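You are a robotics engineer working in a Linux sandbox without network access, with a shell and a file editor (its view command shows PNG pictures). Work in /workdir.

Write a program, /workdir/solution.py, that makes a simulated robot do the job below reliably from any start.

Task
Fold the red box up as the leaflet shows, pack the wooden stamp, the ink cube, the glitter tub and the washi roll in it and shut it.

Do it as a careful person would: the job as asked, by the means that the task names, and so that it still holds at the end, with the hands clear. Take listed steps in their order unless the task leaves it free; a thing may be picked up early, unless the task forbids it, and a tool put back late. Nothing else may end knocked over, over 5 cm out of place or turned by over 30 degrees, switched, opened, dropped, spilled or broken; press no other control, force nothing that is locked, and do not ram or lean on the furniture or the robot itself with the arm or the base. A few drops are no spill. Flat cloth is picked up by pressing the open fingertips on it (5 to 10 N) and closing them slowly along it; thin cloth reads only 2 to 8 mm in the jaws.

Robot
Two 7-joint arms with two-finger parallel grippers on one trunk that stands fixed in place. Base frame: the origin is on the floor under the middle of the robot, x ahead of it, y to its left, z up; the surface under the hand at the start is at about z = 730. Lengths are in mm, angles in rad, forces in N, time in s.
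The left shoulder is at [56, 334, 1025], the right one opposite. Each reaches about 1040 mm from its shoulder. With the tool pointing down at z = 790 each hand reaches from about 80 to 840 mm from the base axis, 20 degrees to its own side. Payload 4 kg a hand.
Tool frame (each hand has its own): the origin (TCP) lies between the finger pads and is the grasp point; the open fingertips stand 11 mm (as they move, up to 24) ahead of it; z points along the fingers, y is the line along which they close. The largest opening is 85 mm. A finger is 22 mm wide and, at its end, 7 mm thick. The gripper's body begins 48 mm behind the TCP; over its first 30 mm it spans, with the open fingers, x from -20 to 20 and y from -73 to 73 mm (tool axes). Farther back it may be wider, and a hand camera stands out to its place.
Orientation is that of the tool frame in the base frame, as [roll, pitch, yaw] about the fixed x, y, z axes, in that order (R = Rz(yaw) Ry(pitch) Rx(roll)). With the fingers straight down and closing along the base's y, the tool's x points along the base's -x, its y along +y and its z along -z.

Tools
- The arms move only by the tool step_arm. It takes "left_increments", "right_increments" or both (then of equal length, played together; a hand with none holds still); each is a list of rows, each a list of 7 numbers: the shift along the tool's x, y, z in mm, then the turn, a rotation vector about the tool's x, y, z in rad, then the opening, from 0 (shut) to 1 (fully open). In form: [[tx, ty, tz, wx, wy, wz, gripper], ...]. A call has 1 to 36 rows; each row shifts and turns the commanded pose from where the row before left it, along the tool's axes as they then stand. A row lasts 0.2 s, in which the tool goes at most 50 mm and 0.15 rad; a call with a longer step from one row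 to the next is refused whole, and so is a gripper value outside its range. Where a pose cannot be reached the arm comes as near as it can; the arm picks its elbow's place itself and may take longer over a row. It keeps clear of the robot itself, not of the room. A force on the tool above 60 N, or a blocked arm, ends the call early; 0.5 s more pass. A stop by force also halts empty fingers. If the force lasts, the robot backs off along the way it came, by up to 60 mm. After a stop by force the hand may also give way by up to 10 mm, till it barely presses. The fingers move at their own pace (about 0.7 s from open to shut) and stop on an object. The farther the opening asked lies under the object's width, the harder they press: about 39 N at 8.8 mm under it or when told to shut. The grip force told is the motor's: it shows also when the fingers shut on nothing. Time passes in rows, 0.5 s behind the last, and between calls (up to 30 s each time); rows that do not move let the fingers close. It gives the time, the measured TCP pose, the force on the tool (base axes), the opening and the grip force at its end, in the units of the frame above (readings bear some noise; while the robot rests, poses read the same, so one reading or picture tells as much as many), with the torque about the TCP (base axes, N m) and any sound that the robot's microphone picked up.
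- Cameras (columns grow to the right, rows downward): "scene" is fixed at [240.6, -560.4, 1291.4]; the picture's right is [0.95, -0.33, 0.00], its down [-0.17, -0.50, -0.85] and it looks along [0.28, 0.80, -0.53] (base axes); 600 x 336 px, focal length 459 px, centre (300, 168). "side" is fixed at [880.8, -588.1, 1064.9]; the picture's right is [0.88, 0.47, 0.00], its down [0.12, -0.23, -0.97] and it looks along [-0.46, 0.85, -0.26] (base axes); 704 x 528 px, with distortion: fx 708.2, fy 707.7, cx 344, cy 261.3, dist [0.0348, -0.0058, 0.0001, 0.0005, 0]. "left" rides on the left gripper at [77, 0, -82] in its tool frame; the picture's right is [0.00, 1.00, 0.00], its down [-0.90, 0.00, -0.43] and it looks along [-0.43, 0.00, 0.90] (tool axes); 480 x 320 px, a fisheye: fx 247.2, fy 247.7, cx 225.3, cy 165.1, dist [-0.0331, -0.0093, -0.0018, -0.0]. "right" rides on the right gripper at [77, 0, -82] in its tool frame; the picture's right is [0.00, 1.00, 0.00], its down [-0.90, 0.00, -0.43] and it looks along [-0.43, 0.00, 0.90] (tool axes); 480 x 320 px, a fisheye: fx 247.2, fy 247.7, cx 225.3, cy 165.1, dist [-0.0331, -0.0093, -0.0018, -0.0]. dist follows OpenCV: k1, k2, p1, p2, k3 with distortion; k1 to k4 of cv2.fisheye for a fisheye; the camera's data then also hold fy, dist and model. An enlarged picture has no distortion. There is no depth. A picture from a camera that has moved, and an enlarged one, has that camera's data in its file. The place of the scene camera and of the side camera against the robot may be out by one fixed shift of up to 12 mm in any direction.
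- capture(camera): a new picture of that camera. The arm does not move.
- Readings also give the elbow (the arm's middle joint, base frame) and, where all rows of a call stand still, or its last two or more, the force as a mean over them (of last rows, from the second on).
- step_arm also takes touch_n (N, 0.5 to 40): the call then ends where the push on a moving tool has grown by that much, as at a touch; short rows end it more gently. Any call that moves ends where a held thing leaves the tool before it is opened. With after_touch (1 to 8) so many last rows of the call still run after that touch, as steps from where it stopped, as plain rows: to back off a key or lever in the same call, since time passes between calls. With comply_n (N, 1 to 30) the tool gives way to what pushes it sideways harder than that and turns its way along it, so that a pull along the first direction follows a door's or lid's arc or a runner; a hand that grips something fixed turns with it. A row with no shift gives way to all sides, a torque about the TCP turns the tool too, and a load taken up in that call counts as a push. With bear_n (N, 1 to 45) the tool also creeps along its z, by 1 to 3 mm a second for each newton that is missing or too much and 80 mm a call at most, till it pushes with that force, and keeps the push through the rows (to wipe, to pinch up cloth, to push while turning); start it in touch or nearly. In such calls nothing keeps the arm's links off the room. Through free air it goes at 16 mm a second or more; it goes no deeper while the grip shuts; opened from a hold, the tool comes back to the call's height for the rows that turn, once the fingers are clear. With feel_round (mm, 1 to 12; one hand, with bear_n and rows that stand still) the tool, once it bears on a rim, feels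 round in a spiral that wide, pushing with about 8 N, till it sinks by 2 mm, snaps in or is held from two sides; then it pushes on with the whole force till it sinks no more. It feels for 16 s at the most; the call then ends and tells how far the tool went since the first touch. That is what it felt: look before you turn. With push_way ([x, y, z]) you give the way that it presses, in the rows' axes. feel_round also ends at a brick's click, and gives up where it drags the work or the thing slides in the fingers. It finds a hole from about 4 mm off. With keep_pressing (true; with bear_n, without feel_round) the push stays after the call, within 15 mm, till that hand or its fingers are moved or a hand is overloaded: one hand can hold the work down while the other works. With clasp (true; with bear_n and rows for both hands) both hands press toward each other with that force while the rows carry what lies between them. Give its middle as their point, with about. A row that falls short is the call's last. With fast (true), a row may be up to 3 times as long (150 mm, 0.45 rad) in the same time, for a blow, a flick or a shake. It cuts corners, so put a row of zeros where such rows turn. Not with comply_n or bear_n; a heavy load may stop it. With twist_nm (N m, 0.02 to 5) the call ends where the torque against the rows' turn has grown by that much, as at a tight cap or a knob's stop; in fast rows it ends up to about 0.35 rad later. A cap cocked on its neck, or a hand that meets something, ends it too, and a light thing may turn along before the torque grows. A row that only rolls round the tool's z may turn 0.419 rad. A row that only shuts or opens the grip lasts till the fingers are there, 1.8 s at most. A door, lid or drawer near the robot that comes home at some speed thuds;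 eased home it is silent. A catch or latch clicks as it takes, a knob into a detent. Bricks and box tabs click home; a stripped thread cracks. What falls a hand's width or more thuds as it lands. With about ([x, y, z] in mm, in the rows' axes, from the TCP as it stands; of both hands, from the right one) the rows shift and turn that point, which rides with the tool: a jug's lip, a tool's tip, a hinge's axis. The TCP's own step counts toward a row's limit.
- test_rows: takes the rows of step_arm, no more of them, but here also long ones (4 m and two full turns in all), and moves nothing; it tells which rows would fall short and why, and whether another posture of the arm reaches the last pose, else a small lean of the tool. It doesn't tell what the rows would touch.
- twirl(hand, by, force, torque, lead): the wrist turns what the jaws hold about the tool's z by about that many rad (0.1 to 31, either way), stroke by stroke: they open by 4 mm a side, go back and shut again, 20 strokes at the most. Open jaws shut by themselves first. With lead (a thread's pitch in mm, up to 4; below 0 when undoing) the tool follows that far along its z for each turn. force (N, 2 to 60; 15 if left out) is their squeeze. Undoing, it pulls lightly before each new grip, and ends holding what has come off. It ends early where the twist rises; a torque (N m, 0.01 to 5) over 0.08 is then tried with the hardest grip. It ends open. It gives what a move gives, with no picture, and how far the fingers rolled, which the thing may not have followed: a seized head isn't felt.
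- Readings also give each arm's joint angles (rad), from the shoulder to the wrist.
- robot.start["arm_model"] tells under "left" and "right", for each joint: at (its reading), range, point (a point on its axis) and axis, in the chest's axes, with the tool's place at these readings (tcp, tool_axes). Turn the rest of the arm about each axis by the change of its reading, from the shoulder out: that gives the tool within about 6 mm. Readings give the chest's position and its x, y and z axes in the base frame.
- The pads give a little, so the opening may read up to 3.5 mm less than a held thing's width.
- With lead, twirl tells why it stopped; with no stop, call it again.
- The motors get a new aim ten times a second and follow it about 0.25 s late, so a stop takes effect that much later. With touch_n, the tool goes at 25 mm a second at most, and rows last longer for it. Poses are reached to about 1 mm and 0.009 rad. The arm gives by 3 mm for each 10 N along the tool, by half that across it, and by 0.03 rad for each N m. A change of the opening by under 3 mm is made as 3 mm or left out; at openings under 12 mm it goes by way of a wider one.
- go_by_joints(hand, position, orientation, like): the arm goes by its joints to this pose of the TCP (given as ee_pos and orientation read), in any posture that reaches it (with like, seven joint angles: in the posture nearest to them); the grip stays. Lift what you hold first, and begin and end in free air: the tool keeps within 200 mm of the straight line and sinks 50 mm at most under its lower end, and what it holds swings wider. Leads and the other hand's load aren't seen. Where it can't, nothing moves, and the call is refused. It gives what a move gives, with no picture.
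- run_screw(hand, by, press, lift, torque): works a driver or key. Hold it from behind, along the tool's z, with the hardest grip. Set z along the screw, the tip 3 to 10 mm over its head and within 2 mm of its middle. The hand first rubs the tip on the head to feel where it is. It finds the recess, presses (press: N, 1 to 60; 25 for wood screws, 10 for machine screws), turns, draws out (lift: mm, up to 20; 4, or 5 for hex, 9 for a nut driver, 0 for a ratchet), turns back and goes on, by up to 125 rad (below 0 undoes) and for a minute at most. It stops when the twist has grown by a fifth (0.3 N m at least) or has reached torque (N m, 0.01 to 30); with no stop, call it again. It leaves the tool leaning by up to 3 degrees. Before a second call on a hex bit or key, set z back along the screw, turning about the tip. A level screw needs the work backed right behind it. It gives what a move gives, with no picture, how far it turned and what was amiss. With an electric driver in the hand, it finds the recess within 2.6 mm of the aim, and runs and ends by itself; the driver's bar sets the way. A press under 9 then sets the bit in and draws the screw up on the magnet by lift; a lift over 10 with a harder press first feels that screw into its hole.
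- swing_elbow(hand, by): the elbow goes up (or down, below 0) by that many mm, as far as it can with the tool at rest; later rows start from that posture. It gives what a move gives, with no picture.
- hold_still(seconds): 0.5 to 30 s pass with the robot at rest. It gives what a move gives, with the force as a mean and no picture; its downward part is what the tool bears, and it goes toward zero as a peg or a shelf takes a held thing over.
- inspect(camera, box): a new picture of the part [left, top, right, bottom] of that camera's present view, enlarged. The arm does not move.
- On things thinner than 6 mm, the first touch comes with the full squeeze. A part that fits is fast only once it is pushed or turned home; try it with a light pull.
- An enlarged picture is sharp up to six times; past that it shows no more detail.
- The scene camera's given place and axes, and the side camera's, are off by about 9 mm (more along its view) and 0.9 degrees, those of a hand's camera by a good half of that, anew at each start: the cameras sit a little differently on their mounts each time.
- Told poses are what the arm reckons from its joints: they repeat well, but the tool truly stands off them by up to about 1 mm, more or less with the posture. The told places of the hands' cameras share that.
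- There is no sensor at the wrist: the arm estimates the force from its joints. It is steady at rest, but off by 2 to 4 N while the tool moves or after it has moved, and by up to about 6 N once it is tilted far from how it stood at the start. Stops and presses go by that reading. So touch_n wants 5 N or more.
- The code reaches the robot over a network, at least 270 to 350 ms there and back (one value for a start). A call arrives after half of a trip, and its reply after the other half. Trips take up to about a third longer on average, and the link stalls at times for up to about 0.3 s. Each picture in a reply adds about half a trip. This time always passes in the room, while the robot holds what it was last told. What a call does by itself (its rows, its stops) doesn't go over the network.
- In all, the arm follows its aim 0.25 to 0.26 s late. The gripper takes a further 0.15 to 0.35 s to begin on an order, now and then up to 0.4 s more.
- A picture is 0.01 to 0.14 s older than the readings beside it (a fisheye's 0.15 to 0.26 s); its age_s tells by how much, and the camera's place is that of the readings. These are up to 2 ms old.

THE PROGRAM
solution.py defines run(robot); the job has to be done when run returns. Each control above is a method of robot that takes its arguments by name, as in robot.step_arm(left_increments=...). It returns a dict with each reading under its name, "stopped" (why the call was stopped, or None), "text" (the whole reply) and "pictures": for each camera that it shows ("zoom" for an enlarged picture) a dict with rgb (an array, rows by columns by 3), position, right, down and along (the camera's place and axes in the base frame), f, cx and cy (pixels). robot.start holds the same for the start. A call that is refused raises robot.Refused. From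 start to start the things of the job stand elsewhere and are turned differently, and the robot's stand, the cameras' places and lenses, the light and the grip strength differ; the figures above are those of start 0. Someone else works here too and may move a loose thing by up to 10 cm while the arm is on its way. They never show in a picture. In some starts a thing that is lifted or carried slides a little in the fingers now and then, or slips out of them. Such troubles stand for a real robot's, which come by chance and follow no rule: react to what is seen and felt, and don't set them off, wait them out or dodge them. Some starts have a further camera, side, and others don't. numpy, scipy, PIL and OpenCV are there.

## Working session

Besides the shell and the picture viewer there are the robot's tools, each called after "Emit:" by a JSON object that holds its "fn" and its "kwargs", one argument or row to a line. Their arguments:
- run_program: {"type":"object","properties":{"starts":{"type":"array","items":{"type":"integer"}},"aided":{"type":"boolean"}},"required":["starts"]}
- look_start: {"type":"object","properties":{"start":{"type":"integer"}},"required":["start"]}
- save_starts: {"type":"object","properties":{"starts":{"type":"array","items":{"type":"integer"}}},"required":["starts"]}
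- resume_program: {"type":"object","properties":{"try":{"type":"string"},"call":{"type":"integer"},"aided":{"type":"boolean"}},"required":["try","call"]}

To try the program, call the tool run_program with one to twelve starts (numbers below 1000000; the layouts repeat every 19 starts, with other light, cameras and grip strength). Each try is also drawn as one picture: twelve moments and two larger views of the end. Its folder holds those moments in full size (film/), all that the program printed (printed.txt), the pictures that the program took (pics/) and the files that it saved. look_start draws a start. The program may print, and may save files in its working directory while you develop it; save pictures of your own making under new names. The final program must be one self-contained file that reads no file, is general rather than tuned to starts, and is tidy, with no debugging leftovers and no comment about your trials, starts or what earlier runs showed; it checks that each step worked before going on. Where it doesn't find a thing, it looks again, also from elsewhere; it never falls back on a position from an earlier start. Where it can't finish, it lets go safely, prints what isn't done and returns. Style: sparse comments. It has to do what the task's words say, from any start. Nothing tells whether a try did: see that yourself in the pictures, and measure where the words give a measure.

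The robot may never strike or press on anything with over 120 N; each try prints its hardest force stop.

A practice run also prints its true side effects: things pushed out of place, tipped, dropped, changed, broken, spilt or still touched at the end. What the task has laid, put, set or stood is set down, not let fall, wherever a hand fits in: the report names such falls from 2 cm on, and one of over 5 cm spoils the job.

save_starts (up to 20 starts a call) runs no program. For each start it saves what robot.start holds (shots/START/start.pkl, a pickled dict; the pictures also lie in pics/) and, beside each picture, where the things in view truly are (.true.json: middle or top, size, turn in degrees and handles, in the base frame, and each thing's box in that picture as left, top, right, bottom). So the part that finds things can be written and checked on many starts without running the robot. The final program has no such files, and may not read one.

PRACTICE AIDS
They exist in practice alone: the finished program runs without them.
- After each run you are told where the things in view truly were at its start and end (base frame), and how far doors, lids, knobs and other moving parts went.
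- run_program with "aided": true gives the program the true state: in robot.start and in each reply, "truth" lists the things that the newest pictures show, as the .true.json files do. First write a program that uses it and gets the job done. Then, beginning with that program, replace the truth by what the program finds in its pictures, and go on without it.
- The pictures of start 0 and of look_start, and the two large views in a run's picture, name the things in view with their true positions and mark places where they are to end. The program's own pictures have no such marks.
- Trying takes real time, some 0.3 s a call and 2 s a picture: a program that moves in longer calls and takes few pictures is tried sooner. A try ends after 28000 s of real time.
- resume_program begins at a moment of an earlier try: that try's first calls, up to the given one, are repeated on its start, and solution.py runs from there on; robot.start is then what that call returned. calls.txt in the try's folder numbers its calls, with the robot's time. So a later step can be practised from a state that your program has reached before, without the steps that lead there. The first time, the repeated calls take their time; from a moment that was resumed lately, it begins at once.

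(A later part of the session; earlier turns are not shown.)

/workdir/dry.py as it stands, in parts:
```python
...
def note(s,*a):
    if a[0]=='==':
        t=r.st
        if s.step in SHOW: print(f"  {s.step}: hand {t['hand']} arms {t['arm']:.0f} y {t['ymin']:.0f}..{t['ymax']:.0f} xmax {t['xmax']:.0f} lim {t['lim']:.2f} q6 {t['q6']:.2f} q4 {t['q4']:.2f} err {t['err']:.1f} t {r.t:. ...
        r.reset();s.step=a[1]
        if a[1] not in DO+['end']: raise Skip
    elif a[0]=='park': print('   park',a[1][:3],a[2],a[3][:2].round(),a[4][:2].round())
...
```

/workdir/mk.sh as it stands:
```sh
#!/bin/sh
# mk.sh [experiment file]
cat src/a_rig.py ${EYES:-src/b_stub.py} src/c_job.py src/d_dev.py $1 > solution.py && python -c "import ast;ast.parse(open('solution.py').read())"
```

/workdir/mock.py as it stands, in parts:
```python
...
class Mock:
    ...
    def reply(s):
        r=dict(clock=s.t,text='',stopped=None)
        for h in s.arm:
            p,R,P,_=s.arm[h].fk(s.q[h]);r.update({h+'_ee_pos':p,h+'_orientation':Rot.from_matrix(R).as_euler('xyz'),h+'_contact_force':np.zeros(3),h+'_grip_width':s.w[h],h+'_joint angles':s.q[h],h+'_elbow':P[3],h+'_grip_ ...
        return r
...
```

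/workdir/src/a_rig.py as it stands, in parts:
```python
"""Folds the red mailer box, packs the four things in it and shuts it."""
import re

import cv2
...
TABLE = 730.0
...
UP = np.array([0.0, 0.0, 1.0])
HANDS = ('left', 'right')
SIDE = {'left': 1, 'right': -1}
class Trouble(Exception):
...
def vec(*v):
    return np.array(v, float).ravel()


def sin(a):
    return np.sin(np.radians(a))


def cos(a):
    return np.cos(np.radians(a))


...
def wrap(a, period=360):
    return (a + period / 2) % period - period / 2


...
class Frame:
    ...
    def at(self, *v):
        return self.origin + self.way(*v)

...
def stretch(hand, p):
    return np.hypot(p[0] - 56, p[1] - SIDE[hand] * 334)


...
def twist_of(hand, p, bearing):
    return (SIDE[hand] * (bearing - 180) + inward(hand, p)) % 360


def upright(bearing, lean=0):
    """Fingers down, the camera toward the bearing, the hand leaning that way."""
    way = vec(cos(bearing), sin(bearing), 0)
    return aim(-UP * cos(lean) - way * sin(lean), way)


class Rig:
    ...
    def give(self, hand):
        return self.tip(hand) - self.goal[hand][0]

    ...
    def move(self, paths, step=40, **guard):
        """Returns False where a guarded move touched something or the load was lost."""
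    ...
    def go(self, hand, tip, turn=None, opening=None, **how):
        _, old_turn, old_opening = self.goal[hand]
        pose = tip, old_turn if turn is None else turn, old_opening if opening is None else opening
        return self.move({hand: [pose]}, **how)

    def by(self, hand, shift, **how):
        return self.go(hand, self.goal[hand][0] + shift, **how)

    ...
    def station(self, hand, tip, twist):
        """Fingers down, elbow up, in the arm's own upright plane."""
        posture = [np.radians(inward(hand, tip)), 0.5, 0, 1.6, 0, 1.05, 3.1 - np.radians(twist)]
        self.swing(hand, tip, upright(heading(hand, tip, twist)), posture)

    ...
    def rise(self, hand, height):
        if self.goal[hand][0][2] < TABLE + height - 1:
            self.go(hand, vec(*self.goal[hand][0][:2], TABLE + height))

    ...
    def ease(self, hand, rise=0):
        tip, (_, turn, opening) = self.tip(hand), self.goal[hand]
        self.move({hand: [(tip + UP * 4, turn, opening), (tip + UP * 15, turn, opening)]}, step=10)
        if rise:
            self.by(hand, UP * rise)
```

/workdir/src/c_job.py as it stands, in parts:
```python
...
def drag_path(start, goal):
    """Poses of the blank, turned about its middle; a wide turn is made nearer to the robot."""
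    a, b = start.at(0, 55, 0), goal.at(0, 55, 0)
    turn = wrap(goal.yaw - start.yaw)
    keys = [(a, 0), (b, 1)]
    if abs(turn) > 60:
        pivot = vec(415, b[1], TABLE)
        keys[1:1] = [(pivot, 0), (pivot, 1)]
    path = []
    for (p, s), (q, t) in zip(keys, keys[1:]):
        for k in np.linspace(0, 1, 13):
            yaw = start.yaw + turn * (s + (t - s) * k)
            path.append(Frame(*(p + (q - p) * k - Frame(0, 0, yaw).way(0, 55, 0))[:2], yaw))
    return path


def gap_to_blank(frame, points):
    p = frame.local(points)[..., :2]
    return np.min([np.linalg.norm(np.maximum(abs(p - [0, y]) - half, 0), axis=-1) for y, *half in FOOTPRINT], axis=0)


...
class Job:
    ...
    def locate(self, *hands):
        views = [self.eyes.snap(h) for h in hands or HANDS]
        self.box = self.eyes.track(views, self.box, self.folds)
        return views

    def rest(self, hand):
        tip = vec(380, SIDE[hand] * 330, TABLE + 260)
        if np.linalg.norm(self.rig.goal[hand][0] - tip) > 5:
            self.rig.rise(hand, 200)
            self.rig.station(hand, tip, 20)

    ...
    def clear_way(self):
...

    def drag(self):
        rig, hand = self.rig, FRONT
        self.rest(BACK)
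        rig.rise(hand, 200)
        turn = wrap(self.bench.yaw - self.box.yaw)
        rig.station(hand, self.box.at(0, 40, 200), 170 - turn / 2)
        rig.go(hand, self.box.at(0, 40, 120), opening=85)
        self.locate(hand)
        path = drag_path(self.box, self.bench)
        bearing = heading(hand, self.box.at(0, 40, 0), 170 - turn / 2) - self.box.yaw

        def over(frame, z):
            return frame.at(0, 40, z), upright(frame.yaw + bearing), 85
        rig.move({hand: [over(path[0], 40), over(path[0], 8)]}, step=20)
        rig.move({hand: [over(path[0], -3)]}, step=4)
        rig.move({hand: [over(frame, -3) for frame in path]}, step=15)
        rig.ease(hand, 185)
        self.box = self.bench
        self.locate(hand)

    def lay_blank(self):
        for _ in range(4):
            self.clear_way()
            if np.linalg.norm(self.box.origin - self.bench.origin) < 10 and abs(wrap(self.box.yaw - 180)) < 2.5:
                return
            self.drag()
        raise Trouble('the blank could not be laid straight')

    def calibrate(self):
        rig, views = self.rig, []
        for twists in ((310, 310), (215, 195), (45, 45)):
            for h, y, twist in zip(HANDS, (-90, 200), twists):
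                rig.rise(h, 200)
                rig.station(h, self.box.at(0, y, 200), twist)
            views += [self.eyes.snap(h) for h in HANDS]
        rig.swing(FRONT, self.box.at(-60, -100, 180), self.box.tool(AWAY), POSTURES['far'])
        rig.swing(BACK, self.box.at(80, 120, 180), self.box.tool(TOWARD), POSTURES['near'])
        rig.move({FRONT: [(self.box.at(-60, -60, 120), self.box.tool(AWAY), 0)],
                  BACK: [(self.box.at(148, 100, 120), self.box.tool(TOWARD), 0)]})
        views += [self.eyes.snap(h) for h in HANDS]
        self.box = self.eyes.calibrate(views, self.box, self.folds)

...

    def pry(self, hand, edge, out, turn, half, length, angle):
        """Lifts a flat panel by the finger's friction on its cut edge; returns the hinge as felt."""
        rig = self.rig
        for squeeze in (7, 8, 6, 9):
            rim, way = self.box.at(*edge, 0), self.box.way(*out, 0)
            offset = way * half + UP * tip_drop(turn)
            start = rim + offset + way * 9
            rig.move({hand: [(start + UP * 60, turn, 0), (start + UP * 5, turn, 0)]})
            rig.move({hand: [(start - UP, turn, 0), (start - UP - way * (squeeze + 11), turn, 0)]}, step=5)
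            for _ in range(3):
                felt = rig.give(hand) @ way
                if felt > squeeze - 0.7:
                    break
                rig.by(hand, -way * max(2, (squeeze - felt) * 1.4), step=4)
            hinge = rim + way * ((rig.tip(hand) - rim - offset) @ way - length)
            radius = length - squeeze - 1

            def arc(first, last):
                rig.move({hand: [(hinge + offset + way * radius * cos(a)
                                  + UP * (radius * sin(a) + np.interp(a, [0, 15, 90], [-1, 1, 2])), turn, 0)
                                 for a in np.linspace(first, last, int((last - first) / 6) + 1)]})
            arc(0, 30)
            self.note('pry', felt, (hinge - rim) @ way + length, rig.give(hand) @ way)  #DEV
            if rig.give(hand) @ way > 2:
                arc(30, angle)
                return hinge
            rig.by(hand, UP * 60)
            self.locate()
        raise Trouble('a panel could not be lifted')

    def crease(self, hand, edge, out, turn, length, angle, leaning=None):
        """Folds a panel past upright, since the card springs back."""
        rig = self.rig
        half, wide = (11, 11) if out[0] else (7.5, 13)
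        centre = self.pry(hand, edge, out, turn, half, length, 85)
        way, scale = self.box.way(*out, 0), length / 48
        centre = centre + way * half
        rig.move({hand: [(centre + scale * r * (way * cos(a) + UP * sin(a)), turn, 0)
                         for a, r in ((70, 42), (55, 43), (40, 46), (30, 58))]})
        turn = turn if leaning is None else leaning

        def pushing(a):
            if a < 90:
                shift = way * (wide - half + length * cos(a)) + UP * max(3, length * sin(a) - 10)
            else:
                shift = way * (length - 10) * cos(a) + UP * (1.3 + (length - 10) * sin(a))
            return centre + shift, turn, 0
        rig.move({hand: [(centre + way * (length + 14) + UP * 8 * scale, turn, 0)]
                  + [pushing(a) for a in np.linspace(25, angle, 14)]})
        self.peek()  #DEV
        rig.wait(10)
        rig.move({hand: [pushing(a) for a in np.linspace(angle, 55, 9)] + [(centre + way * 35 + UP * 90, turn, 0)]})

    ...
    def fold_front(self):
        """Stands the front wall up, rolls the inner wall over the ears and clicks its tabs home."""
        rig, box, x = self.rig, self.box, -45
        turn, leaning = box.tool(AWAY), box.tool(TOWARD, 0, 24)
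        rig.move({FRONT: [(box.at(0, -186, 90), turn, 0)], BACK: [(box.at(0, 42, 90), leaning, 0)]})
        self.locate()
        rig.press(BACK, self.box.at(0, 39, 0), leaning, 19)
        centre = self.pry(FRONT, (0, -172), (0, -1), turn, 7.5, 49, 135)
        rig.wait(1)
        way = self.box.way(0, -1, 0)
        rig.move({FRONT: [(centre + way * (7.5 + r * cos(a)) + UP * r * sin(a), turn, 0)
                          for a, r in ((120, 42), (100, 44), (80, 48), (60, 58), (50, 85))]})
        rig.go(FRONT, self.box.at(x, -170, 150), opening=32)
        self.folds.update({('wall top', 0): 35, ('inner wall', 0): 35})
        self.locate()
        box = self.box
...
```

Emit:
{"fn": "run_program", "kwargs": {
  "starts": [0,2,9,3,5],
  "aided": true
}}

```text
start 0: the program ran to its end; ended at 52 s after 34 calls; force stops 0; side effects: none; picture: runs/043_start0/film.png
truly, at the start (base frame, mm): red box middle [486.0, 173.0, 731.0], turned 177.0 degrees; wooden stamp middle [658.0, -48.0, 740.0], turned -124.0 degrees; red box inside top [486.0, 171.0, 733.0], turned 177.0 degrees; ink cube middle [593.0, -132.0, 739.0], turned -83.0 degrees; glitter tub middle [643.0, 343.0, 741.0], turned -142.0 degrees; washi roll middle [588.0, 46.0, 743.0], turned -158.0 degrees; red box lid flap middle [473.0, -99.0, 731.0], turned to 0.0 degrees (shut 90.0, open 0.0); red box inner wall middle [493.0, 323.0, 731.0], turned to -0.0 degrees (shut 90.0, open 0.0); red box lid middle [477.0, -13.0, 731.0], turned to 0.0 degrees (shut 90.0, open 0.0); red box wall top middle [492.0, 296.0, 731.0], turned to -0.0 degrees (shut 90.0, open 0.0); red box right lid wing middle [382.0, -12.0, 731.0], turned to 0.0 degrees (shut 90.0, open 0.0); red box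 front wall middle [491.0, 268.0, 731.0], turned to -0.0 degrees (shut 90.0, open 0.0); red box left lid wing middle [572.0, -21.0, 731.0], turned to -0.0 degrees (shut 90.0, open 0.0); red box left front ear middle [596.0, 265.0, 731.0], turned to -0.0 degrees (shut 90.0, open 0.0); red box right front ear middle [385.0, 275.0, 731.0], turned to -0.0 degrees (shut 90.0, open 0.0); red box back wall middle [482.0, 77.0, 731.0], turned to -0.0 degrees (shut 90.0, open 0.0)
truly, at the end (base frame, mm): red box middle [486.0, 173.0, 732.0], turned 177.0 degrees; wooden stamp middle [658.0, -48.0, 740.0], turned -124.0 degrees; red box inside top [486.0, 172.0, 733.0], turned 177.0 degrees; ink cube middle [593.0, -132.0, 739.0], turned -83.0 degrees; glitter tub middle [643.0, 343.0, 741.0], turned -142.0 degrees; washi roll middle [587.0, 45.0, 743.0], turned -158.0 degrees; red box inner wall middle [494.0, 323.0, 732.0], turned to 0.4 degrees (shut 90.0, open 0.0); red box wall top middle [493.0, 296.0, 732.0], turned to -0.4 degrees (shut 90.0, open 0.0); red box front wall middle [492.0, 269.0, 732.0], turned to 0.1 degrees (shut 90.0, open 0.0); red box back wall middle [481.0, 78.0, 732.0], turned to 0.0 degrees (shut 90.0, open 0.0); red box left side middle [592.0, 168.0, 732.0], turned to 0.0 degrees (shut 90.0, open 0.0); red box right front ear middle [386.0, 276.0, 732.0], turned to 0.0 degrees (shut 90.0, open 0.0); red box left front ear middle [597.0, 265.0, 732.0], turned to 0.0 degrees (shut 90.0, open 0.0); red box left back ear middle [587.0, 73.0, 732.0], turned to -0.0 degrees (shut 90.0, open 0.0); red box right side middle [381.0, 179.0, 732.0], turned to 0.0 degrees (shut 90.0, open 0.0); red box right back ear middle [376.0, 84.0, 732.0], turned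 to 0.0 degrees (shut 90.0, open 0.0)
truly, parts that move: red box lid flap turns from 90 (shut) to 0 (open) degrees: 0 at the start, 0 to 0 on the way, 0 at the end; red box inner wall turns from 90 (shut) to 0 (open) degrees: -0 at the start, -0 to 0.5 on the way, 0.4 at the end; red box lid turns from 90 (shut) to 0 (open) degrees: 0 at the start, 0 to 0 on the way, -0 at the end; red box wall top turns from 90 (shut) to 0 (open) degrees: -0 at the start, -0.4 to -0 on the way, -0.4 at the end; red box right lid wing turns from 90 (shut) to 0 (open) degrees: 0 at the start, 0 to 0 on the way, 0 at the end; red box front wall turns from 90 (shut) to 0 (open) degrees: -0 at the start, -0 to 0.1 on the way, 0.1 at the end; red box left lid wing turns from 90 (shut) to 0 (open) degrees: -0 at the start, -0 to -0 on the way, -0 at the end; red box left front ear turns from 90 (shut) to 0 (open) degrees: -0 at the start, -0 to -0 on the way, 0 at the end
box(486,173,177) 
pinned mu 0.64 N 11,13 ex -6.1,4.7 box [-0.2  0.1]0.1 [-0.2  0.1]0.1 [-0.2  0.1]0.1
free mu 0.44 N 12,13 ex -6.3,2.9 box [21.7 -0.8]0.2 [-16.5  -2.1]-0.5 [-1.9 -0.4]-0.3

start 2: the program ran to its end; ended at 53 s after 34 calls; force stops 0; side effects: none; picture: runs/043_start2/film.png
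truly, at the start (base frame, mm): red box middle [473.0, 32.0, 732.0], turned 177.0 degrees; wooden stamp middle [677.0, -115.0, 740.0], turned 57.0 degrees; red box inside top [473.0, 30.0, 733.0], turned 177.0 degrees; ink cube middle [658.0, 8.0, 739.0], turned -166.0 degrees; glitter tub middle [653.0, 254.0, 741.0], turned 74.0 degrees; washi roll middle [725.0, 47.0, 740.0], turned 58.0 degrees; red box left lid wing middle [558.0, -162.0, 731.0], turned to 0.0 degrees (shut 90.0, open 0.0); red box lid middle [463.0, -154.0, 731.0], turned to 0.1 degrees (shut 90.0, open 0.0); red box lid flap middle [459.0, -240.0, 731.0], turned to -0.0 degrees (shut 90.0, open 0.0); red box back wall middle [468.0, -64.0, 732.0], turned to -0.1 degrees (shut 90.0, open 0.0); red box left back ear middle [573.0, -69.0, 732.0], turned to -0.0 degrees (shut 90.0, open 0.0); red box right lid wing middle [368.0, -153.0, 731.0], turned to 0.0 degrees (shut 90.0, open 0.0); red box inner wall middle [480.0, 182.0, 732.0], turned to 0.0 degrees (shut 90.0, open 0.0); red box wall top middle [479.0, 155.0, 732.0], turned to 0.0 degrees (shut 90.0, open 0.0); red box front wall middle [477.0, 127.0, 732.0], turned to -0.0 degrees (shut 90.0, open 0.0); red box right back ear middle [363.0, -58.0, 732.0], turned to -0.0 degrees (shut 90.0, open 0.0)
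truly, at the end (base frame, mm): red box middle [471.0, 32.0, 732.0], turned 177.0 degrees; wooden stamp middle [677.0, -115.0, 740.0], turned 57.0 degrees; red box inside top [471.0, 30.0, 733.0], turned 177.0 degrees; ink cube middle [658.0, 8.0, 739.0], turned -166.0 degrees; glitter tub middle [653.0, 254.0, 741.0], turned 74.0 degrees; washi roll middle [725.0, 47.0, 740.0], turned 58.0 degrees; red box inner wall middle [479.0, 182.0, 732.0], turned to 0.4 degrees (shut 90.0, open 0.0); red box wall top middle [478.0, 155.0, 732.0], turned to -0.4 degrees (shut 90.0, open 0.0); red box front wall middle [476.0, 127.0, 732.0], turned to 0.1 degrees (shut 90.0, open 0.0); red box back wall middle [466.0, -64.0, 732.0], turned to -0.0 degrees (shut 90.0, open 0.0); red box left side middle [577.0, 26.0, 732.0], turned to 0.0 degrees (shut 90.0, open 0.0); red box left front ear middle [582.0, 124.0, 732.0], turned to 0.0 degrees (shut 90.0, open 0.0); red box right front ear middle [371.0, 135.0, 732.0], turned to 0.0 degrees (shut 90.0, open 0.0); red box left back ear middle [571.0, -69.0, 732.0], turned to 0.0 degrees (shut 90.0, open 0.0); red box right side middle [366.0, 37.0, 732.0], turned to 0.0 degrees (shut 90.0, open 0.0); red box right back ear middle [361.0, -58.0, 732.0], turned to 0.0 degrees (shut 90.0, open 0.0)
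truly, parts that move: red box left lid wing turns from 90 (shut) to 0 (open) degrees: 0 at the start, 0 to 0 on the way, 0 at the end; red box lid turns from 90 (shut) to 0 (open) degrees: 0.1 at the start, -0 to 0.1 on the way, -0 at the end; red box lid flap turns from 90 (shut) to 0 (open) degrees: -0 at the start, -0 to -0 on the way, -0 at the end; red box back wall turns from 90 (shut) to 0 (open) degrees: -0.1 at the start, -0.1 to 0 on the way, -0 at the end; red box left back ear turns from 90 (shut) to 0 (open) degrees: -0 at the start, -0 to -0 on the way, 0 at the end; red box right lid wing turns from 90 (shut) to 0 (open) degrees: 0 at the start, 0 to 0 on the way, 0 at the end; red box inner wall turns from 90 (shut) to 0 (open) degrees: 0 at the start, 0 to 0.5 on the way, 0.4 at the end; red box wall top turns from 90 (shut) to 0 (open) degrees: 0 at the start, -0.4 to 0 on the way, -0.4 at the end
box(473,32,177) 
pinned mu 0.67 N 11,15 ex -8.1,4.5 box [-0.1  0.1]0.1 [-0.3  0. ]0.0 [-0.3  0.2]0.0
free mu 0.51 N 13,15 ex -7.0,2.4 box [23.  0.]0.2 [-14.8  -1.7]-0.3 [-0.4 -0. ]-0.2

start 9: the program ran to its end; ended at 56 s after 34 calls; force stops 0; side effects: none; picture: runs/043_start9/film.png
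truly, at the start (base frame, mm): red box middle [400.0, -18.0, 732.0], turned 26.0 degrees; wooden stamp middle [634.0, -118.0, 740.0], turned -117.0 degrees; red box inside top [400.0, -17.0, 733.0], turned 26.0 degrees; ink cube middle [662.0, 179.0, 739.0], turned -138.0 degrees; glitter tub middle [553.0, 283.0, 741.0], turned -158.0 degrees; washi roll middle [507.0, 183.0, 740.0], turned 65.0 degrees; red box inner wall middle [465.0, -153.0, 732.0], turned to 0.0 degrees (shut 90.0, open 0.0); red box wall top middle [454.0, -129.0, 732.0], turned to 0.0 degrees (shut 90.0, open 0.0); red box front wall middle [442.0, -104.0, 732.0], turned to -0.0 degrees (shut 90.0, open 0.0); red box right front ear middle [538.0, -60.0, 732.0], turned to -0.0 degrees (shut 90.0, open 0.0); red box left front ear middle [348.0, -152.0, 732.0], turned to -0.0 degrees (shut 90.0, open 0.0); red box right side middle [495.0, 28.0, 732.0], turned to -0.0 degrees (shut 90.0, open 0.0); red box right lid wing middle [404.0, 194.0, 731.0], turned to 0.0 degrees (shut 90.0, open 0.0); red box left side middle [305.0, -64.0, 732.0], turned to -0.0 degrees (shut 90.0, open 0.0); red box right back ear middle [454.0, 113.0, 732.0], turned to -0.0 degrees (shut 90.0, open 0.0); box leaflet middle [814.0, -30.0, 863.0], turned -91.0 degrees
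truly, at the end (base frame, mm): red box middle [405.0, -17.0, 732.0], turned 26.0 degrees; wooden stamp middle [634.0, -118.0, 740.0], turned -117.0 degrees; red box inside top [404.0, -16.0, 733.0], turned 26.0 degrees; ink cube middle [662.0, 179.0, 739.0], turned -138.0 degrees; glitter tub middle [553.0, 283.0, 741.0], turned -158.0 degrees; washi roll middle [507.0, 183.0, 740.0], turned 65.0 degrees; red box inner wall middle [470.0, -152.0, 732.0], turned to 0.3 degrees (shut 90.0, open 0.0); red box wall top middle [458.0, -128.0, 732.0], turned to -0.4 degrees (shut 90.0, open 0.0); red box front wall middle [446.0, -104.0, 732.0], turned to 0.1 degrees (shut 90.0, open 0.0); red box back wall middle [363.0, 69.0, 732.0], turned to 0.0 degrees (shut 90.0, open 0.0); red box left side middle [310.0, -63.0, 732.0], turned to 0.0 degrees (shut 90.0, open 0.0); red box left front ear middle [352.0, -151.0, 732.0], turned to 0.0 degrees (shut 90.0, open 0.0); red box left back ear middle [268.0, 23.0, 732.0], turned to 0.0 degrees (shut 90.0, open 0.0); red box right front ear middle [542.0, -59.0, 732.0], turned to 0.0 degrees (shut 90.0, open 0.0); red box right side middle [500.0, 29.0, 732.0], turned to 0.0 degrees (shut 90.0, open 0.0); red box right back ear middle [458.0, 114.0, 732.0], turned to 0.0 degrees (shut 90.0, open 0.0)
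truly, parts that move: red box inner wall turns from 90 (shut) to 0 (open) degrees: 0 at the start, 0 to 0.5 on the way, 0.3 at the end; red box wall top turns from 90 (shut) to 0 (open) degrees: 0 at the start, -0.4 to 0 on the way, -0.4 at the end; red box front wall turns from 90 (shut) to 0 (open) degrees: -0 at the start, -0 to 0.1 on the way, 0.1 at the end; red box right front ear turns from 90 (shut) to 0 (open) degrees: -0 at the start, -0 to -0 on the way, 0 at the end; red box left front ear turns from 90 (shut) to 0 (open) degrees: -0 at the start, -0 to -0 on the way, 0 at the end; red box right side turns from 90 (shut) to 0 (open) degrees: -0 at the start, -0 to -0 on the way, 0 at the end; red box right lid wing turns from 90 (shut) to 0 (open) degrees: 0 at the start, 0 to 0 on the way, 0 at the end; red box left side turns from 90 (shut) to 0 (open) degrees: -0 at the start, -0 to -0 on the way, 0 at the end
box(400,-18,26) 
pinned mu 0.58 N 17,16 ex -6.1,6.6 box [ 0.5 -0.3]-0.0 [ 0.2 -0.2]0.0 [ 0.5 -0.3]-0.0
free mu 0.43 N 17,15 ex -3.3,5.3 box [27.3 -0.6]0.3 [-11.4  -1.7]-0.2 [ 3.6 -1.6]0.0

start 3: the program ran to its end; ended at 69 s after 34 calls; force stops 0; side effects: none; picture: runs/043_start3/film.png
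truly, at the start (base frame, mm): red box middle [402.0, 80.0, 732.0], turned -170.0 degrees; wooden stamp middle [661.0, 13.0, 740.0], turned -54.0 degrees; red box inside top [403.0, 79.0, 733.0], turned -170.0 degrees; ink cube middle [583.0, 225.0, 739.0], turned 127.0 degrees; glitter tub middle [700.0, 273.0, 741.0], turned -66.0 degrees; washi roll middle [671.0, 126.0, 740.0], turned 137.0 degrees; red box lid middle [434.0, -103.0, 731.0], turned to 0.1 degrees (shut 90.0, open 0.0); red box back wall middle [419.0, -14.0, 732.0], turned to -0.1 degrees (shut 90.0, open 0.0); red box left lid wing middle [529.0, -90.0, 731.0], turned to 0.0 degrees (shut 90.0, open 0.0); red box left back ear middle [523.0, 5.0, 732.0], turned to -0.0 degrees (shut 90.0, open 0.0); red box lid flap middle [449.0, -188.0, 731.0], turned to -0.0 degrees (shut 90.0, open 0.0); red box right lid wing middle [341.0, -123.0, 731.0], turned to 0.0 degrees (shut 90.0, open 0.0); red box right back ear middle [315.0, -32.0, 732.0], turned to -0.0 degrees (shut 90.0, open 0.0); red box inner wall middle [377.0, 228.0, 732.0], turned to 0.0 degrees (shut 90.0, open 0.0); red box left front ear middle [490.0, 194.0, 732.0], turned to -0.0 degrees (shut 90.0, open 0.0); red box left side middle [506.0, 98.0, 732.0], turned to -0.0 degrees (shut 90.0, open 0.0)
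truly, at the end (base frame, mm): red box middle [400.0, 80.0, 732.0], turned -170.0 degrees; wooden stamp middle [661.0, 13.0, 740.0], turned -54.0 degrees; red box inside top [400.0, 78.0, 733.0], turned -170.0 degrees; ink cube middle [583.0, 225.0, 739.0], turned 127.0 degrees; glitter tub middle [700.0, 273.0, 741.0], turned -66.0 degrees; washi roll middle [671.0, 126.0, 740.0], turned 137.0 degrees; red box inner wall middle [374.0, 228.0, 732.0], turned to 0.5 degrees (shut 90.0, open 0.0); red box wall top middle [378.0, 201.0, 732.0], turned to -0.5 degrees (shut 90.0, open 0.0); red box front wall middle [383.0, 174.0, 732.0], turned to 0.1 degrees (shut 90.0, open 0.0); red box back wall middle [416.0, -15.0, 732.0], turned to 0.0 degrees (shut 90.0, open 0.0); red box left side middle [504.0, 98.0, 732.0], turned to 0.0 degrees (shut 90.0, open 0.0); red box left front ear middle [487.0, 194.0, 732.0], turned to 0.0 degrees (shut 90.0, open 0.0); red box left back ear middle [520.0, 4.0, 732.0], turned to 0.0 degrees (shut 90.0, open 0.0); red box right front ear middle [279.0, 157.0, 732.0], turned to 0.0 degrees (shut 90.0, open 0.0); red box right side middle [296.0, 61.0, 732.0], turned to 0.0 degrees (shut 90.0, open 0.0); red box right back ear middle [312.0, -32.0, 732.0], turned to 0.0 degrees (shut 90.0, open 0.0)
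truly, parts that move: red box lid turns from 90 (shut) to 0 (open) degrees: 0.1 at the start, -0 to 0.1 on the way, -0 at the end; red box back wall turns from 90 (shut) to 0 (open) degrees: -0.1 at the start, -0.1 to 0 on the way, 0 at the end; red box left lid wing turns from 90 (shut) to 0 (open) degrees: 0 at the start, 0 to 0 on the way, 0 at the end; red box left back ear turns from 90 (shut) to 0 (open) degrees: -0 at the start, -0 to -0 on the way, 0 at the end; red box lid flap turns from 90 (shut) to 0 (open) degrees: -0 at the start, -0 to -0 on the way, -0 at the end; red box right lid wing turns from 90 (shut) to 0 (open) degrees: 0 at the start, 0 to 0 on the way, 0 at the end; red box right back ear turns from 90 (shut) to 0 (open) degrees: -0 at the start, -0 to -0 on the way, 0 at the end; red box inner wall turns from 90 (shut) to 0 (open) degrees: 0 at the start, 0 to 0.6 on the way, 0.5 at the end
box(402,80,190) 
pinned mu 0.55 N 13,17 ex -6.7,4.6 box [-0.  0.]0.0 [-0.  0.]0.0 [-0.  0.]0.0
free mu 0.45 N 15,18 ex -6.3,2.6 box [23.7  0.3]0.3 [-15.8  -0.8]-0.1 [ 0.3 -0.1]-0.0

start 5: the program ran to its end; ended at 65 s after 34 calls; force stops 0; side effects: none; picture: runs/043_start5/film.png
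truly, at the start (base frame, mm): red box middle [518.0, 168.0, 731.0], turned 144.0 degrees; wooden stamp middle [641.0, -62.0, 740.0], turned -87.0 degrees; red box inside top [517.0, 167.0, 733.0], turned 144.0 degrees; ink cube middle [730.0, 20.0, 739.0], turned 74.0 degrees; glitter tub middle [731.0, 115.0, 741.0], turned -92.0 degrees; washi roll middle [772.0, 246.0, 740.0], turned 168.0 degrees; red box right front ear middle [489.0, 309.0, 731.0], turned to -0.0 degrees (shut 90.0, open 0.0); red box left lid wing middle [485.0, -41.0, 731.0], turned to 0.0 degrees (shut 90.0, open 0.0); red box left back ear middle [548.0, 29.0, 731.0], turned to 0.0 degrees (shut 90.0, open 0.0); red box inner wall middle [605.0, 290.0, 731.0], turned to 0.0 degrees (shut 90.0, open 0.0); red box wall top middle [589.0, 268.0, 731.0], turned to -0.0 degrees (shut 90.0, open 0.0); red box front wall middle [573.0, 246.0, 731.0], turned to -0.0 degrees (shut 90.0, open 0.0); red box right side middle [432.0, 230.0, 731.0], turned to -0.0 degrees (shut 90.0, open 0.0); red box lid middle [409.0, 17.0, 731.0], turned to -0.0 degrees (shut 90.0, open 0.0); red box lid flap middle [359.0, -53.0, 731.0], turned to 0.0 degrees (shut 90.0, open 0.0); red box back wall middle [462.0, 90.0, 731.0], turned to -0.0 degrees (shut 90.0, open 0.0)
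truly, at the end (base frame, mm): red box middle [519.0, 169.0, 732.0], turned 144.0 degrees; wooden stamp middle [641.0, -62.0, 740.0], turned -87.0 degrees; red box inside top [518.0, 167.0, 733.0], turned 144.0 degrees; ink cube middle [730.0, 20.0, 739.0], turned 74.0 degrees; glitter tub middle [731.0, 115.0, 741.0], turned -92.0 degrees; washi roll middle [772.0, 246.0, 740.0], turned 168.0 degrees; red box inner wall middle [607.0, 290.0, 732.0], turned to 0.3 degrees (shut 90.0, open 0.0); red box wall top middle [591.0, 268.0, 732.0], turned to -0.4 degrees (shut 90.0, open 0.0); red box front wall middle [575.0, 246.0, 732.0], turned to 0.1 degrees (shut 90.0, open 0.0); red box back wall middle [462.0, 91.0, 732.0], turned to -0.0 degrees (shut 90.0, open 0.0); red box left side middle [604.0, 106.0, 732.0], turned to 0.0 degrees (shut 90.0, open 0.0); red box right front ear middle [491.0, 309.0, 732.0], turned to 0.0 degrees (shut 90.0, open 0.0); red box left front ear middle [661.0, 185.0, 732.0], turned to 0.0 degrees (shut 90.0, open 0.0); red box right side middle [433.0, 231.0, 732.0], turned to 0.0 degrees (shut 90.0, open 0.0); red box left back ear middle [548.0, 30.0, 732.0], turned to 0.0 degrees (shut 90.0, open 0.0); red box right back ear middle [377.0, 154.0, 732.0], turned to 0.0 degrees (shut 90.0, open 0.0)
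truly, parts that move: red box right front ear turns from 90 (shut) to 0 (open) degrees: -0 at the start, -0 to -0 on the way, 0 at the end; red box left lid wing turns from 90 (shut) to 0 (open) degrees: 0 at the start, 0 to 0 on the way, 0 at the end; red box left back ear turns from 90 (shut) to 0 (open) degrees: 0 at the start, 0 to 0 on the way, 0 at the end; red box inner wall turns from 90 (shut) to 0 (open) degrees: 0 at the start, 0 to 0.4 on the way, 0.3 at the end; red box wall top turns from 90 (shut) to 0 (open) degrees: -0 at the start, -0.4 to -0 on the way, -0.4 at the end; red box front wall turns from 90 (shut) to 0 (open) degrees: -0 at the start, -0 to 0.1 on the way, 0.1 at the end; red box right side turns from 90 (shut) to 0 (open) degrees: -0 at the start, -0 to -0 on the way, 0 at the end; red box lid turns from 90 (shut) to 0 (open) degrees: -0 at the start, -0 to -0 on the way, -0 at the end
box(518,168,144) 
pinned mu 0.68 N 8,9 ex -6.1,5.3 box [-0.4 -0.1]-0.0 [-0.4 -0.3]-0.1 [-0.4 -0.3]-0.1
free mu 0.74 N 8,10 ex -5.2,3.9 box [21.9 -0.7]-0.0 [-15.8  -1.9]-0.4 [-1.8 -1.1]-0.4
```

```bash
cd /workdir && python - <<'E'
s=open('src/c_job.py').read()
def sub(a,b,new):
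    global s
    i=s.index(a);k=s.index(b,i);s=s[:i]+new+s[k:]
s=s.replace("pivot = vec(415, b[1], TABLE)","pivot = vec(goal.x - 50, b[1], TABLE)")
sub("def gap_to_blank","def gap_to_blank",'''def drag_leg(path):
    """The hand, the spot on the blank and the camera's side that take it farthest along the path."""
    legs = []
    for hand, y, side in itertools.product(HANDS, (272, -147, 0), (90, -90)):
        leg = []
        for before, frame in zip(path[:1] + path, path):
            p, bearing = frame.at(0, y, 0), frame.yaw + side
            # The fingers' friction turns the blank only about a point far from them.
            if (np.linalg.norm(p - before.at(0, y, 0)) < 150 * np.radians(abs(frame.yaw - before.yaw))
                    or stretch(hand, p) > 680 or p[0] < path[-1].x - 110 or p[0] + 95 * cos(bearing) > 700
                    or not 10 < twist_of(hand, p, bearing) < 345):
                break
            leg.append(frame)
        reach = max([stretch(hand, frame.at(0, y, 0)) for frame in leg], default=0)
        legs.append((len(leg), -reach - 200 * (y == 0), hand, y, side))
    count, _, hand, y, side = max(legs)
    if count < 2:
        raise Trouble('the blank lies out of reach')
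    return hand, y, side, count


''')
sub("    def drag(self):","    def calibrate",'''    def drag(self):
        rig = self.rig
        hand, y, side, _ = plan = drag_leg(drag_path(self.box, self.bench))
        self.rest(HANDS[hand == 'left'])
        rig.rise(hand, 200)
        spot = self.box.at(0, y, 200)
        rig.station(hand, spot, twist_of(hand, spot, self.box.yaw + side))
        rig.go(hand, spot - UP * 70, opening=85)
        self.locate(hand)
        path = drag_path(self.box, self.bench)
        *again, count = drag_leg(path)
        if tuple(again) != plan[:3]:
            return
        path = path[:count]
        self.note('drag', hand[0], y, side, vec(path[-1].x, path[-1].y, path[-1].yaw))  #DEV

        def over(frame, z):
            return frame.at(0, y, z), upright(frame.yaw + side), 85
        rig.move({hand: [over(path[0], 40), over(path[0], 8)]}, step=20)
        rig.move({hand: [over(path[0], -7)]}, step=4)
        rig.move({hand: [over(frame, -7) for frame in path]}, step=12)
        self.note(rig.give(hand), vec(rig.reply[hand + '_contact_force']))  #DEV
        rig.ease(hand, 185)
        self.box = path[-1]
        self.locate()

    def lay_blank(self):
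        for tries in range(12):
            self.clear_way()
            slack = 1 + tries / 8
            if (np.linalg.norm(self.box.origin - self.bench.origin) < 10 * slack
                    and abs(wrap(self.box.yaw - self.bench.yaw)) < 2.5 * slack):
                return
            self.drag()
        raise Trouble('the blank could not be laid straight')

''')
sub("    def pry(self","    def crease",'''    def pry(self, hand, edge, out, turn, length, angle):
        """Lifts a flat panel by its cut edge; returns the hinge as felt.

        One corner of the fingers raises the edge by friction, then the other corner rolls in under it.
        """
        rig = self.rig
        half, wide = (11, 7.5) if out[0] else (7.5, 11)
        for squeeze in (8, 10, 7, 12):
            rim, way = self.box.at(*edge, 0), self.box.way(*out, 0)
            along = self.box.way(0, SIDE[hand], 0) if out[0] else self.box.way(-1, 0, 0)

            def pose(point, a=0):
                under = np.interp(a, [3, 11], [0, 2.4])
                roll = np.arcsin(under / wide) * np.interp(a, [40, 65], [1, 0])
                yaw = np.radians(np.interp(a, [11, 15, 40, 65], [7, -4, -4, 0]))
                lean = np.radians(np.interp(a, [15, 27, 40, 65], [0, 10, 10, 0]))
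                tilt = (Rot.from_rotvec(np.cross(way, along) * yaw) * Rot.from_rotvec(np.cross(UP, way) * lean)
                        * Rot.from_rotvec(np.cross(along, UP) * roll))
                return point + tilt.apply(way * half - UP * under), tilt * turn, 0
            start = rim + way * 10
            rig.move({hand: [pose(start + UP * 60), pose(start + UP * 5)]})
            depth = squeeze + 1
            rig.move({hand: [pose(start - UP), pose(rim - UP - way * depth)]}, step=5)
            for _ in range(3):
                missing = squeeze - rig.give(hand) @ way
                if missing < 0.7:
                    break
                depth += max(2, missing * 1.4)
                rig.move({hand: [pose(rim - UP - way * depth)]}, step=4)
            hinge = rim + way * (rig.give(hand) @ way - depth - 1 - length)
            radius = length - squeeze

            def arc(angles):
                rig.move({hand: [pose(hinge + way * radius * cos(a)
                                      + UP * (radius * sin(a) + np.interp(a, [0, 15, 90], [-1, 1, 2])), a)
                                 for a in angles]})
            arc([2, 4, 6, 8, 10, 11.5, 13, 15, 18, 21, 24])
            self.note('pry', (hinge - rim) @ way + length, rig.give(hand) @ way)  #DEV
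            self.peek()  #DEV
            if rig.give(hand) @ way > 2.5:
                arc(np.linspace(30, angle, int(angle / 6) - 4))
                return hinge
            rig.by(hand, way * 20 + UP * 5)
            rig.by(hand, UP * 60)
            self.locate()
        raise Trouble('a panel could not be lifted')

''')
s=s.replace("self.pry(hand, edge, out, turn, half, length, 85)","self.pry(hand, edge, out, turn, length, 85)").replace("(0, -1), turn, 7.5, 49, 135)","(0, -1), turn, 49, 135)")
open('src/c_job.py','w').write(s)
a=open('src/a_rig.py').read().replace("import re\n","import itertools\nimport re\n");open('src/a_rig.py','w').write(a)
E
./mk.sh; cat dry.py; python dry.py "range(19)" find_all,lay_blank 2>&1 | cut -c1-260
```

```text
import sys,json
from mock import *
src=open('solution.py').read();G={};exec(src,G)
class M(Mock):
    def __init__(s,k):
        super().__init__(k);s.T={}
        import glob
        for f in glob.glob(f'shots/{k}/pics/*.true.json'):
            d=json.load(open(f))
            for t in d if isinstance(d,list) else d['things']: s.T[t['name']]=t
        s.T.setdefault('washi roll',dict(name='washi roll',centre=[600,300,740],yaw=0));s.start['truth']=list(s.T.values())
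E_=G['Eyes']
E_.snap=lambda s,h:{}
E_.track=E_.calibrate=lambda s,v,b,f:b
G['Job'].peek=lambda s:None;G['Job'].dump=lambda s:None
G['Rig'].give=lambda s,h:s.pg
def pry(f):
    def g(s,hand,edge,out,*a):
        s.rig.pg=s.box.way(*out,0)*7;tip=s.rig.tip;s.rig.tip=lambda h:tip(h)+s.box.way(*out,0)*9
        r=f(s,hand,edge,out,*a);del s.rig.tip;return r
    return g
G['Job'].pry=pry(G['Job'].pry);G['Rig'].pg=np.zeros(3);G['Rig'].clicks=property(lambda s:2,lambda s,v:None)
def note(s,*a):
    if a[0]=='==':
        t=r.st
        if s.step in SHOW: print(f"  {s.step}: hand {t['hand']} arms {t['arm']:.0f} y {t['ymin']:.0f}..{t['ymax']:.0f} xmax {t['xmax']:.0f} lim {t['lim']:.2f} q6 {t['q6']:.2f} q4 {t['q4']:.2f} err {t['err']:.1f} t {r.t:.0f}")
        r.reset();s.step=a[1]
        if a[1] not in DO+['end']: raise Skip
    elif a[0]=='park': print('   park',a[1][:3],a[2],a[3][:2].round(),a[4][:2].round())
class Skip(Exception): pass
G['Job'].note=note
DO=SHOW=sys.argv[2].split(',') if len(sys.argv)>2 else ['find_all','lay_blank','calibrate','fold_sides','fold_ears','fold_front','fold_back','fold_lid','pack','shut_lid']
for k in eval(sys.argv[1]):
    print(k);r=M(k);j=G['Job'](r)
    try:
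        for n in DO: j.note('==',n);getattr(j,n)()
    except G['Trouble'] as e: print('TROUBLE',e)
    j.note('==','end')
0
  find_all: hand (179, 'lmodule', 'rlink3') arms 244 y -328..578 xmax 588 lim 0.36 q6 1.26 q4 1.32 err 0.0 t 10
   park ink right [ 593. -132.] [ 641. -340.]
   park woo right [658. -48.] [ 566. -400.]
   park was right [588.  46.] [ 656. -430.]
Traceback (most recent call last):
  File "/workdir/dry.py", line 36, in <module>
    for n in DO: j.note('==',n);getattr(j,n)()
                                ~~~~~~~~~~~~^^
  File "<string>", line 512, in lay_blank
  File "<string>", line 500, in drag
  File "/workdir/dry.py", line 24, in note
    if a[0]=='==':
       ^^^^^^^^^^
ValueError: The truth value of an array with more than one element is ambiguous. Use a.any() or a.all()
```

```bash
cd /workdir && sed -i "s/self.note(rig.give(hand), vec/self.note('e', rig.give(hand), vec/" src/c_job.py && sed -i "s/    elif a\[0\]=='park': print(\(.*\))$/    elif a[0]=='park': print(\1,end='')\n    elif a[0]=='drag': print('  drag',*a[1:4],a[4].round(),end='')/" dry.py && sed -i "s/print(k);r=M(k)/print(k,end=' ');r=M(k)/; s/if s.step in SHOW:/if s.step in SHOW and s.step!='find_all':/" dry.py && ./mk.sh; python dry.py "range(19)" find_all,lay_blank 2>&1 | sed 's/  */ /g; s/\. / /g; s/\.\]/]/g; s/\[ /[/g'| cut -c1-420
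```

```text
0 park ink right [593 -132] [641 -340] park woo right [658 -48] [566 -400] park was right [588 46] [656 -430] drag r 272 90 [486 -45 180] lay_blank: hand (189, 'llink1', 'rmodule') arms 267 y -487..405 xmax 724 lim 0.14 q6 0.44 q4 0.83 err 0.0 t 114
1 drag r 272 90 [505 -45 180] lay_blank: hand (270, 'llink3', 'rlink3') arms 328 y -421..405 xmax 588 lim 0.25 q6 0.40 q4 1.37 err 0.0 t 35
2 drag r 272 90 [473 -45 180] lay_blank: hand (270, 'llink3', 'rlink3') arms 328 y -419..405 xmax 594 lim 0.25 q6 0.40 q4 1.37 err 0.0 t 32
3 drag r 272 90 [465 -45 -180] lay_blank: hand (270, 'llink3', 'rlink3') arms 328 y -419..405 xmax 588 lim 0.25 q6 0.39 q4 1.37 err 0.0 t 32
4 park ink left [563 200] [630 185] drag r 272 -90 [505 -45 -180] lay_blank: hand (270, 'llink3', 'rlink3') arms 328 y -405..401 xmax 750 lim 0.25 q6 0.49 q4 0.93 err 0.0 t 64
5 park woo right [641 -62] [660 -340] drag l -147 90 [505 -45 180] lay_blank: hand (270, 'llink3', 'rlink3') arms 328 y -411..405 xmax 717 lim 0.25 q6 0.63 q4 0.97 err 0.0 t 65
6 park ink left [547 14] [635 305] park was left [578 97] [650 125] park woo right [579 233] [650 -325] drag l -147 90 [465 -45 180] lay_blank: hand (21, 'llink3', 'rforearm') arms 128 y -405..428 xmax 707 lim 0.25 q6 0.44 q4 0.66 err 0.0 t 124
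7 drag l -147 90 [465 -45 -180] lay_blank: hand (262, 'lcam', 'rlink3') arms 328 y -405..362 xmax 588 lim 0.25 q6 0.27 q4 1.37 err 0.0 t 32
8 park woo left [612 58] [590 260] drag l -147 90 [465 -45 -180] lay_blank: hand (262, 'lcam', 'rlink3') arms 328 y -405..362 xmax 684 lim 0.25 q6 0.26 q4 1.06 err 0.0 t 58
9 park woo right [634 -118] [650 -325] park was left [507 183] [455 275] drag r -147 90 [469 -88 103] drag l -147 90 [465 -45 180] lay_blank: hand (192, 'lmodule', 'rlink3') arms 271 y -405..405 xmax 714 lim 0.25 q6 0.43 q4 0.51 err 0.0 t 130
10 park woo right [635 19] [650 -325] drag l -147 90 [465 -45 180] lay_blank: hand (220, 'llink3', 'rcam') arms 312 y -402..405 xmax 721 lim 0.25 q6 0.48 q4 0.75 err 0.0 t 66
11 park woo right [621 -169] [657 -340] park gli left [579 205] [522 305] drag r 272 90 [487 -45 -180] lay_blank: hand (270, 'llink3', 'rlink3') arms 328 y -419..405 xmax 714 lim 0.08 q6 0.45 q4 1.04 err 0.0 t 94
12 park woo right [599 -55] [650 -325] park was left [629 62] [545 305] drag r 272 90 [465 -45 -180] lay_blank: hand (270, 'llink3', 'rlink3') arms 328 y -419..405 xmax 707 lim 0.10 q6 0.39 q4 1.03 err 0.0 t 93
13 park woo right [637 -191] [636 -340] park was left [577 228] [606 230] drag r 272 90 [481 -45 180] lay_blank: hand (270, 'llink3', 'rlink3') arms 328 y -419..405 xmax 695 lim 0.25 q6 0.37 q4 1.07 err 0.0 t 91
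14 park ink right [513 -111] [620 -340] park woo left [591 -1] [590 335] drag l 272 -90 [362 -115 -74] drag r 272 -90 [465 -45 -180] lay_blank: hand (214, 'lmodule', 'rlink3') arms 292 y -401..423 xmax 690 lim 0.10 q6 0.32 q4 0.51 err 0.0 t 131
15 park gli left [504 353] [620 275] drag l -147 90 [465 -45 -180] lay_blank: hand (262, 'lcam', 'rlink3') arms 328 y -405..417 xmax 679 lim 0.25 q6 0.29 q4 1.20 err 0.0 t 59
16 park was left [649 -30] [650 140] park ink left [570 104] [590 215] drag r 272 90 [465 -45 -180] lay_blank: hand (228, 'lmodule', 'rlink3') arms 310 y -419..401 xmax 705 lim 0.25 q6 0.40 q4 0.67 err 0.0 t 87
17 park ink left [584 74] [635 140] park was left [534 186] [590 215] drag r -147 90 [470 -93 97] drag r -147 90 [468 -87 104] drag l -147 90 [465 -45 180] lay_blank: hand (194, 'lmodule', 'rlink3') arms 273 y -405..402 xmax 693 lim 0.15 q6 0.34 q4 0.53 err 0.0 t 143
18 park woo right [482 -174] [625 -340] park ink right [599 -106] [550 -400] park was right [551 -9] [640 -430] park gli right [634 24] [400 -415] drag l -147 90 [470 -45 180] lay_blank: hand (222, 'llink3', 'rmodule') arms 291 y -487..405 xmax 714 lim 0.05 q6 0.33 q4 0.74 err 0.0 t 145
```

```bash
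cd /workdir && python dry.py "[1,3]" 2>&1 | sed 's/  */ /g; s/\. / /g; s/\.\]/]/g; s/\[ /[/g'| cut -c1-200
```

```text
1 drag r 272 90 [505 -45 180] lay_blank: hand (270, 'llink3', 'rlink3') arms 328 y -421..405 xmax 588 lim 0.25 q6 0.40 q4 1.37 err 0.0 t 35
 calibrate: hand (112, 'llink3', 'rcam') arms 158 y -419..405 xmax 667 lim 0.25 q6 0.77 q4 1.15 err 0.0 t 77
 fold_sides: hand (6, 'rblock', 'lblock') arms 34 y -383..336 xmax 758 lim 0.29 q6 0.02 q4 0.48 err 0.0 t 155
 fold_ears: hand (7, 'llink3', 'rlink3') arms 122 y -445..385 xmax 718 lim 0.39 q6 0.37 q4 0.92 err 0.0 t 245
 fold_front: hand (12, 'llink3', 'rlink3') arms 57 y -517..407 xmax 655 lim 0.46 q6 0.26 q4 1.23 err 0.0 t 307
 fold_back: hand (49, 'lfinger', 'rlink3') arms 186 y -604..295 xmax 652 lim 0.16 q6 0.57 q4 1.22 err 0.0 t 355
 fold_lid: hand (12, 'llink3', 'rlink3') arms 131 y -469..246 xmax 743 lim 0.17 q6 0.27 q4 1.19 err 0.0 t 479
 pack: hand (124, 'lcam', 'rlink3') arms 185 y -438..395 xmax 807 lim 0.17 q6 0.64 q4 0.66 err 0.0 t 601
 shut_lid: hand (40, 'rlink3', 'lblock') arms 132 y -597..400 xmax 647 lim 0.24 q6 0.58 q4 1.06 err 0.0 t 666
3 drag r 272 90 [465 -45 -180] lay_blank: hand (270, 'llink3', 'rlink3') arms 328 y -419..405 xmax 588 lim 0.25 q6 0.39 q4 1.37 err 0.0 t 32
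 calibrate: hand (112, 'llink3', 'rcam') arms 158 y -419..405 xmax 627 lim 0.25 q6 0.72 q4 1.31 err 0.0 t 75
 fold_sides: hand (6, 'rblock', 'lblock') arms 43 y -358..346 xmax 718 lim 0.18 q6 0.02 q4 0.77 err 0.0 t 153
 fold_ears: hand (7, 'llink3', 'rlink3') arms 130 y -442..385 xmax 678 lim 0.28 q6 0.27 q4 1.11 err 0.0 t 243
 fold_front: hand (12, 'llink3', 'rlink3') arms 58 y -516..407 xmax 615 lim 0.42 q6 0.16 q4 1.37 err 0.0 t 304
 fold_back: hand (49, 'lfinger', 'rlink3') arms 178 y -609..301 xmax 612 lim 0.17 q6 0.48 q4 1.35 err 0.0 t 353
 fold_lid: hand (12, 'llink2', 'rlink2') arms 135 y -469..251 xmax 703 lim 0.04 q6 0.12 q4 1.32 err 0.0 t 477
 pack: hand (91, 'lcam', 'rlink3') arms 173 y -438..365 xmax 758 lim 0.16 q6 0.72 q4 0.70 err 0.0 t 594
 shut_lid: hand (40, 'rlink3', 'lblock') arms 132 y -597..400 xmax 607 lim 0.25 q6 0.49 q4 1.22 err 0.0 t 660
```

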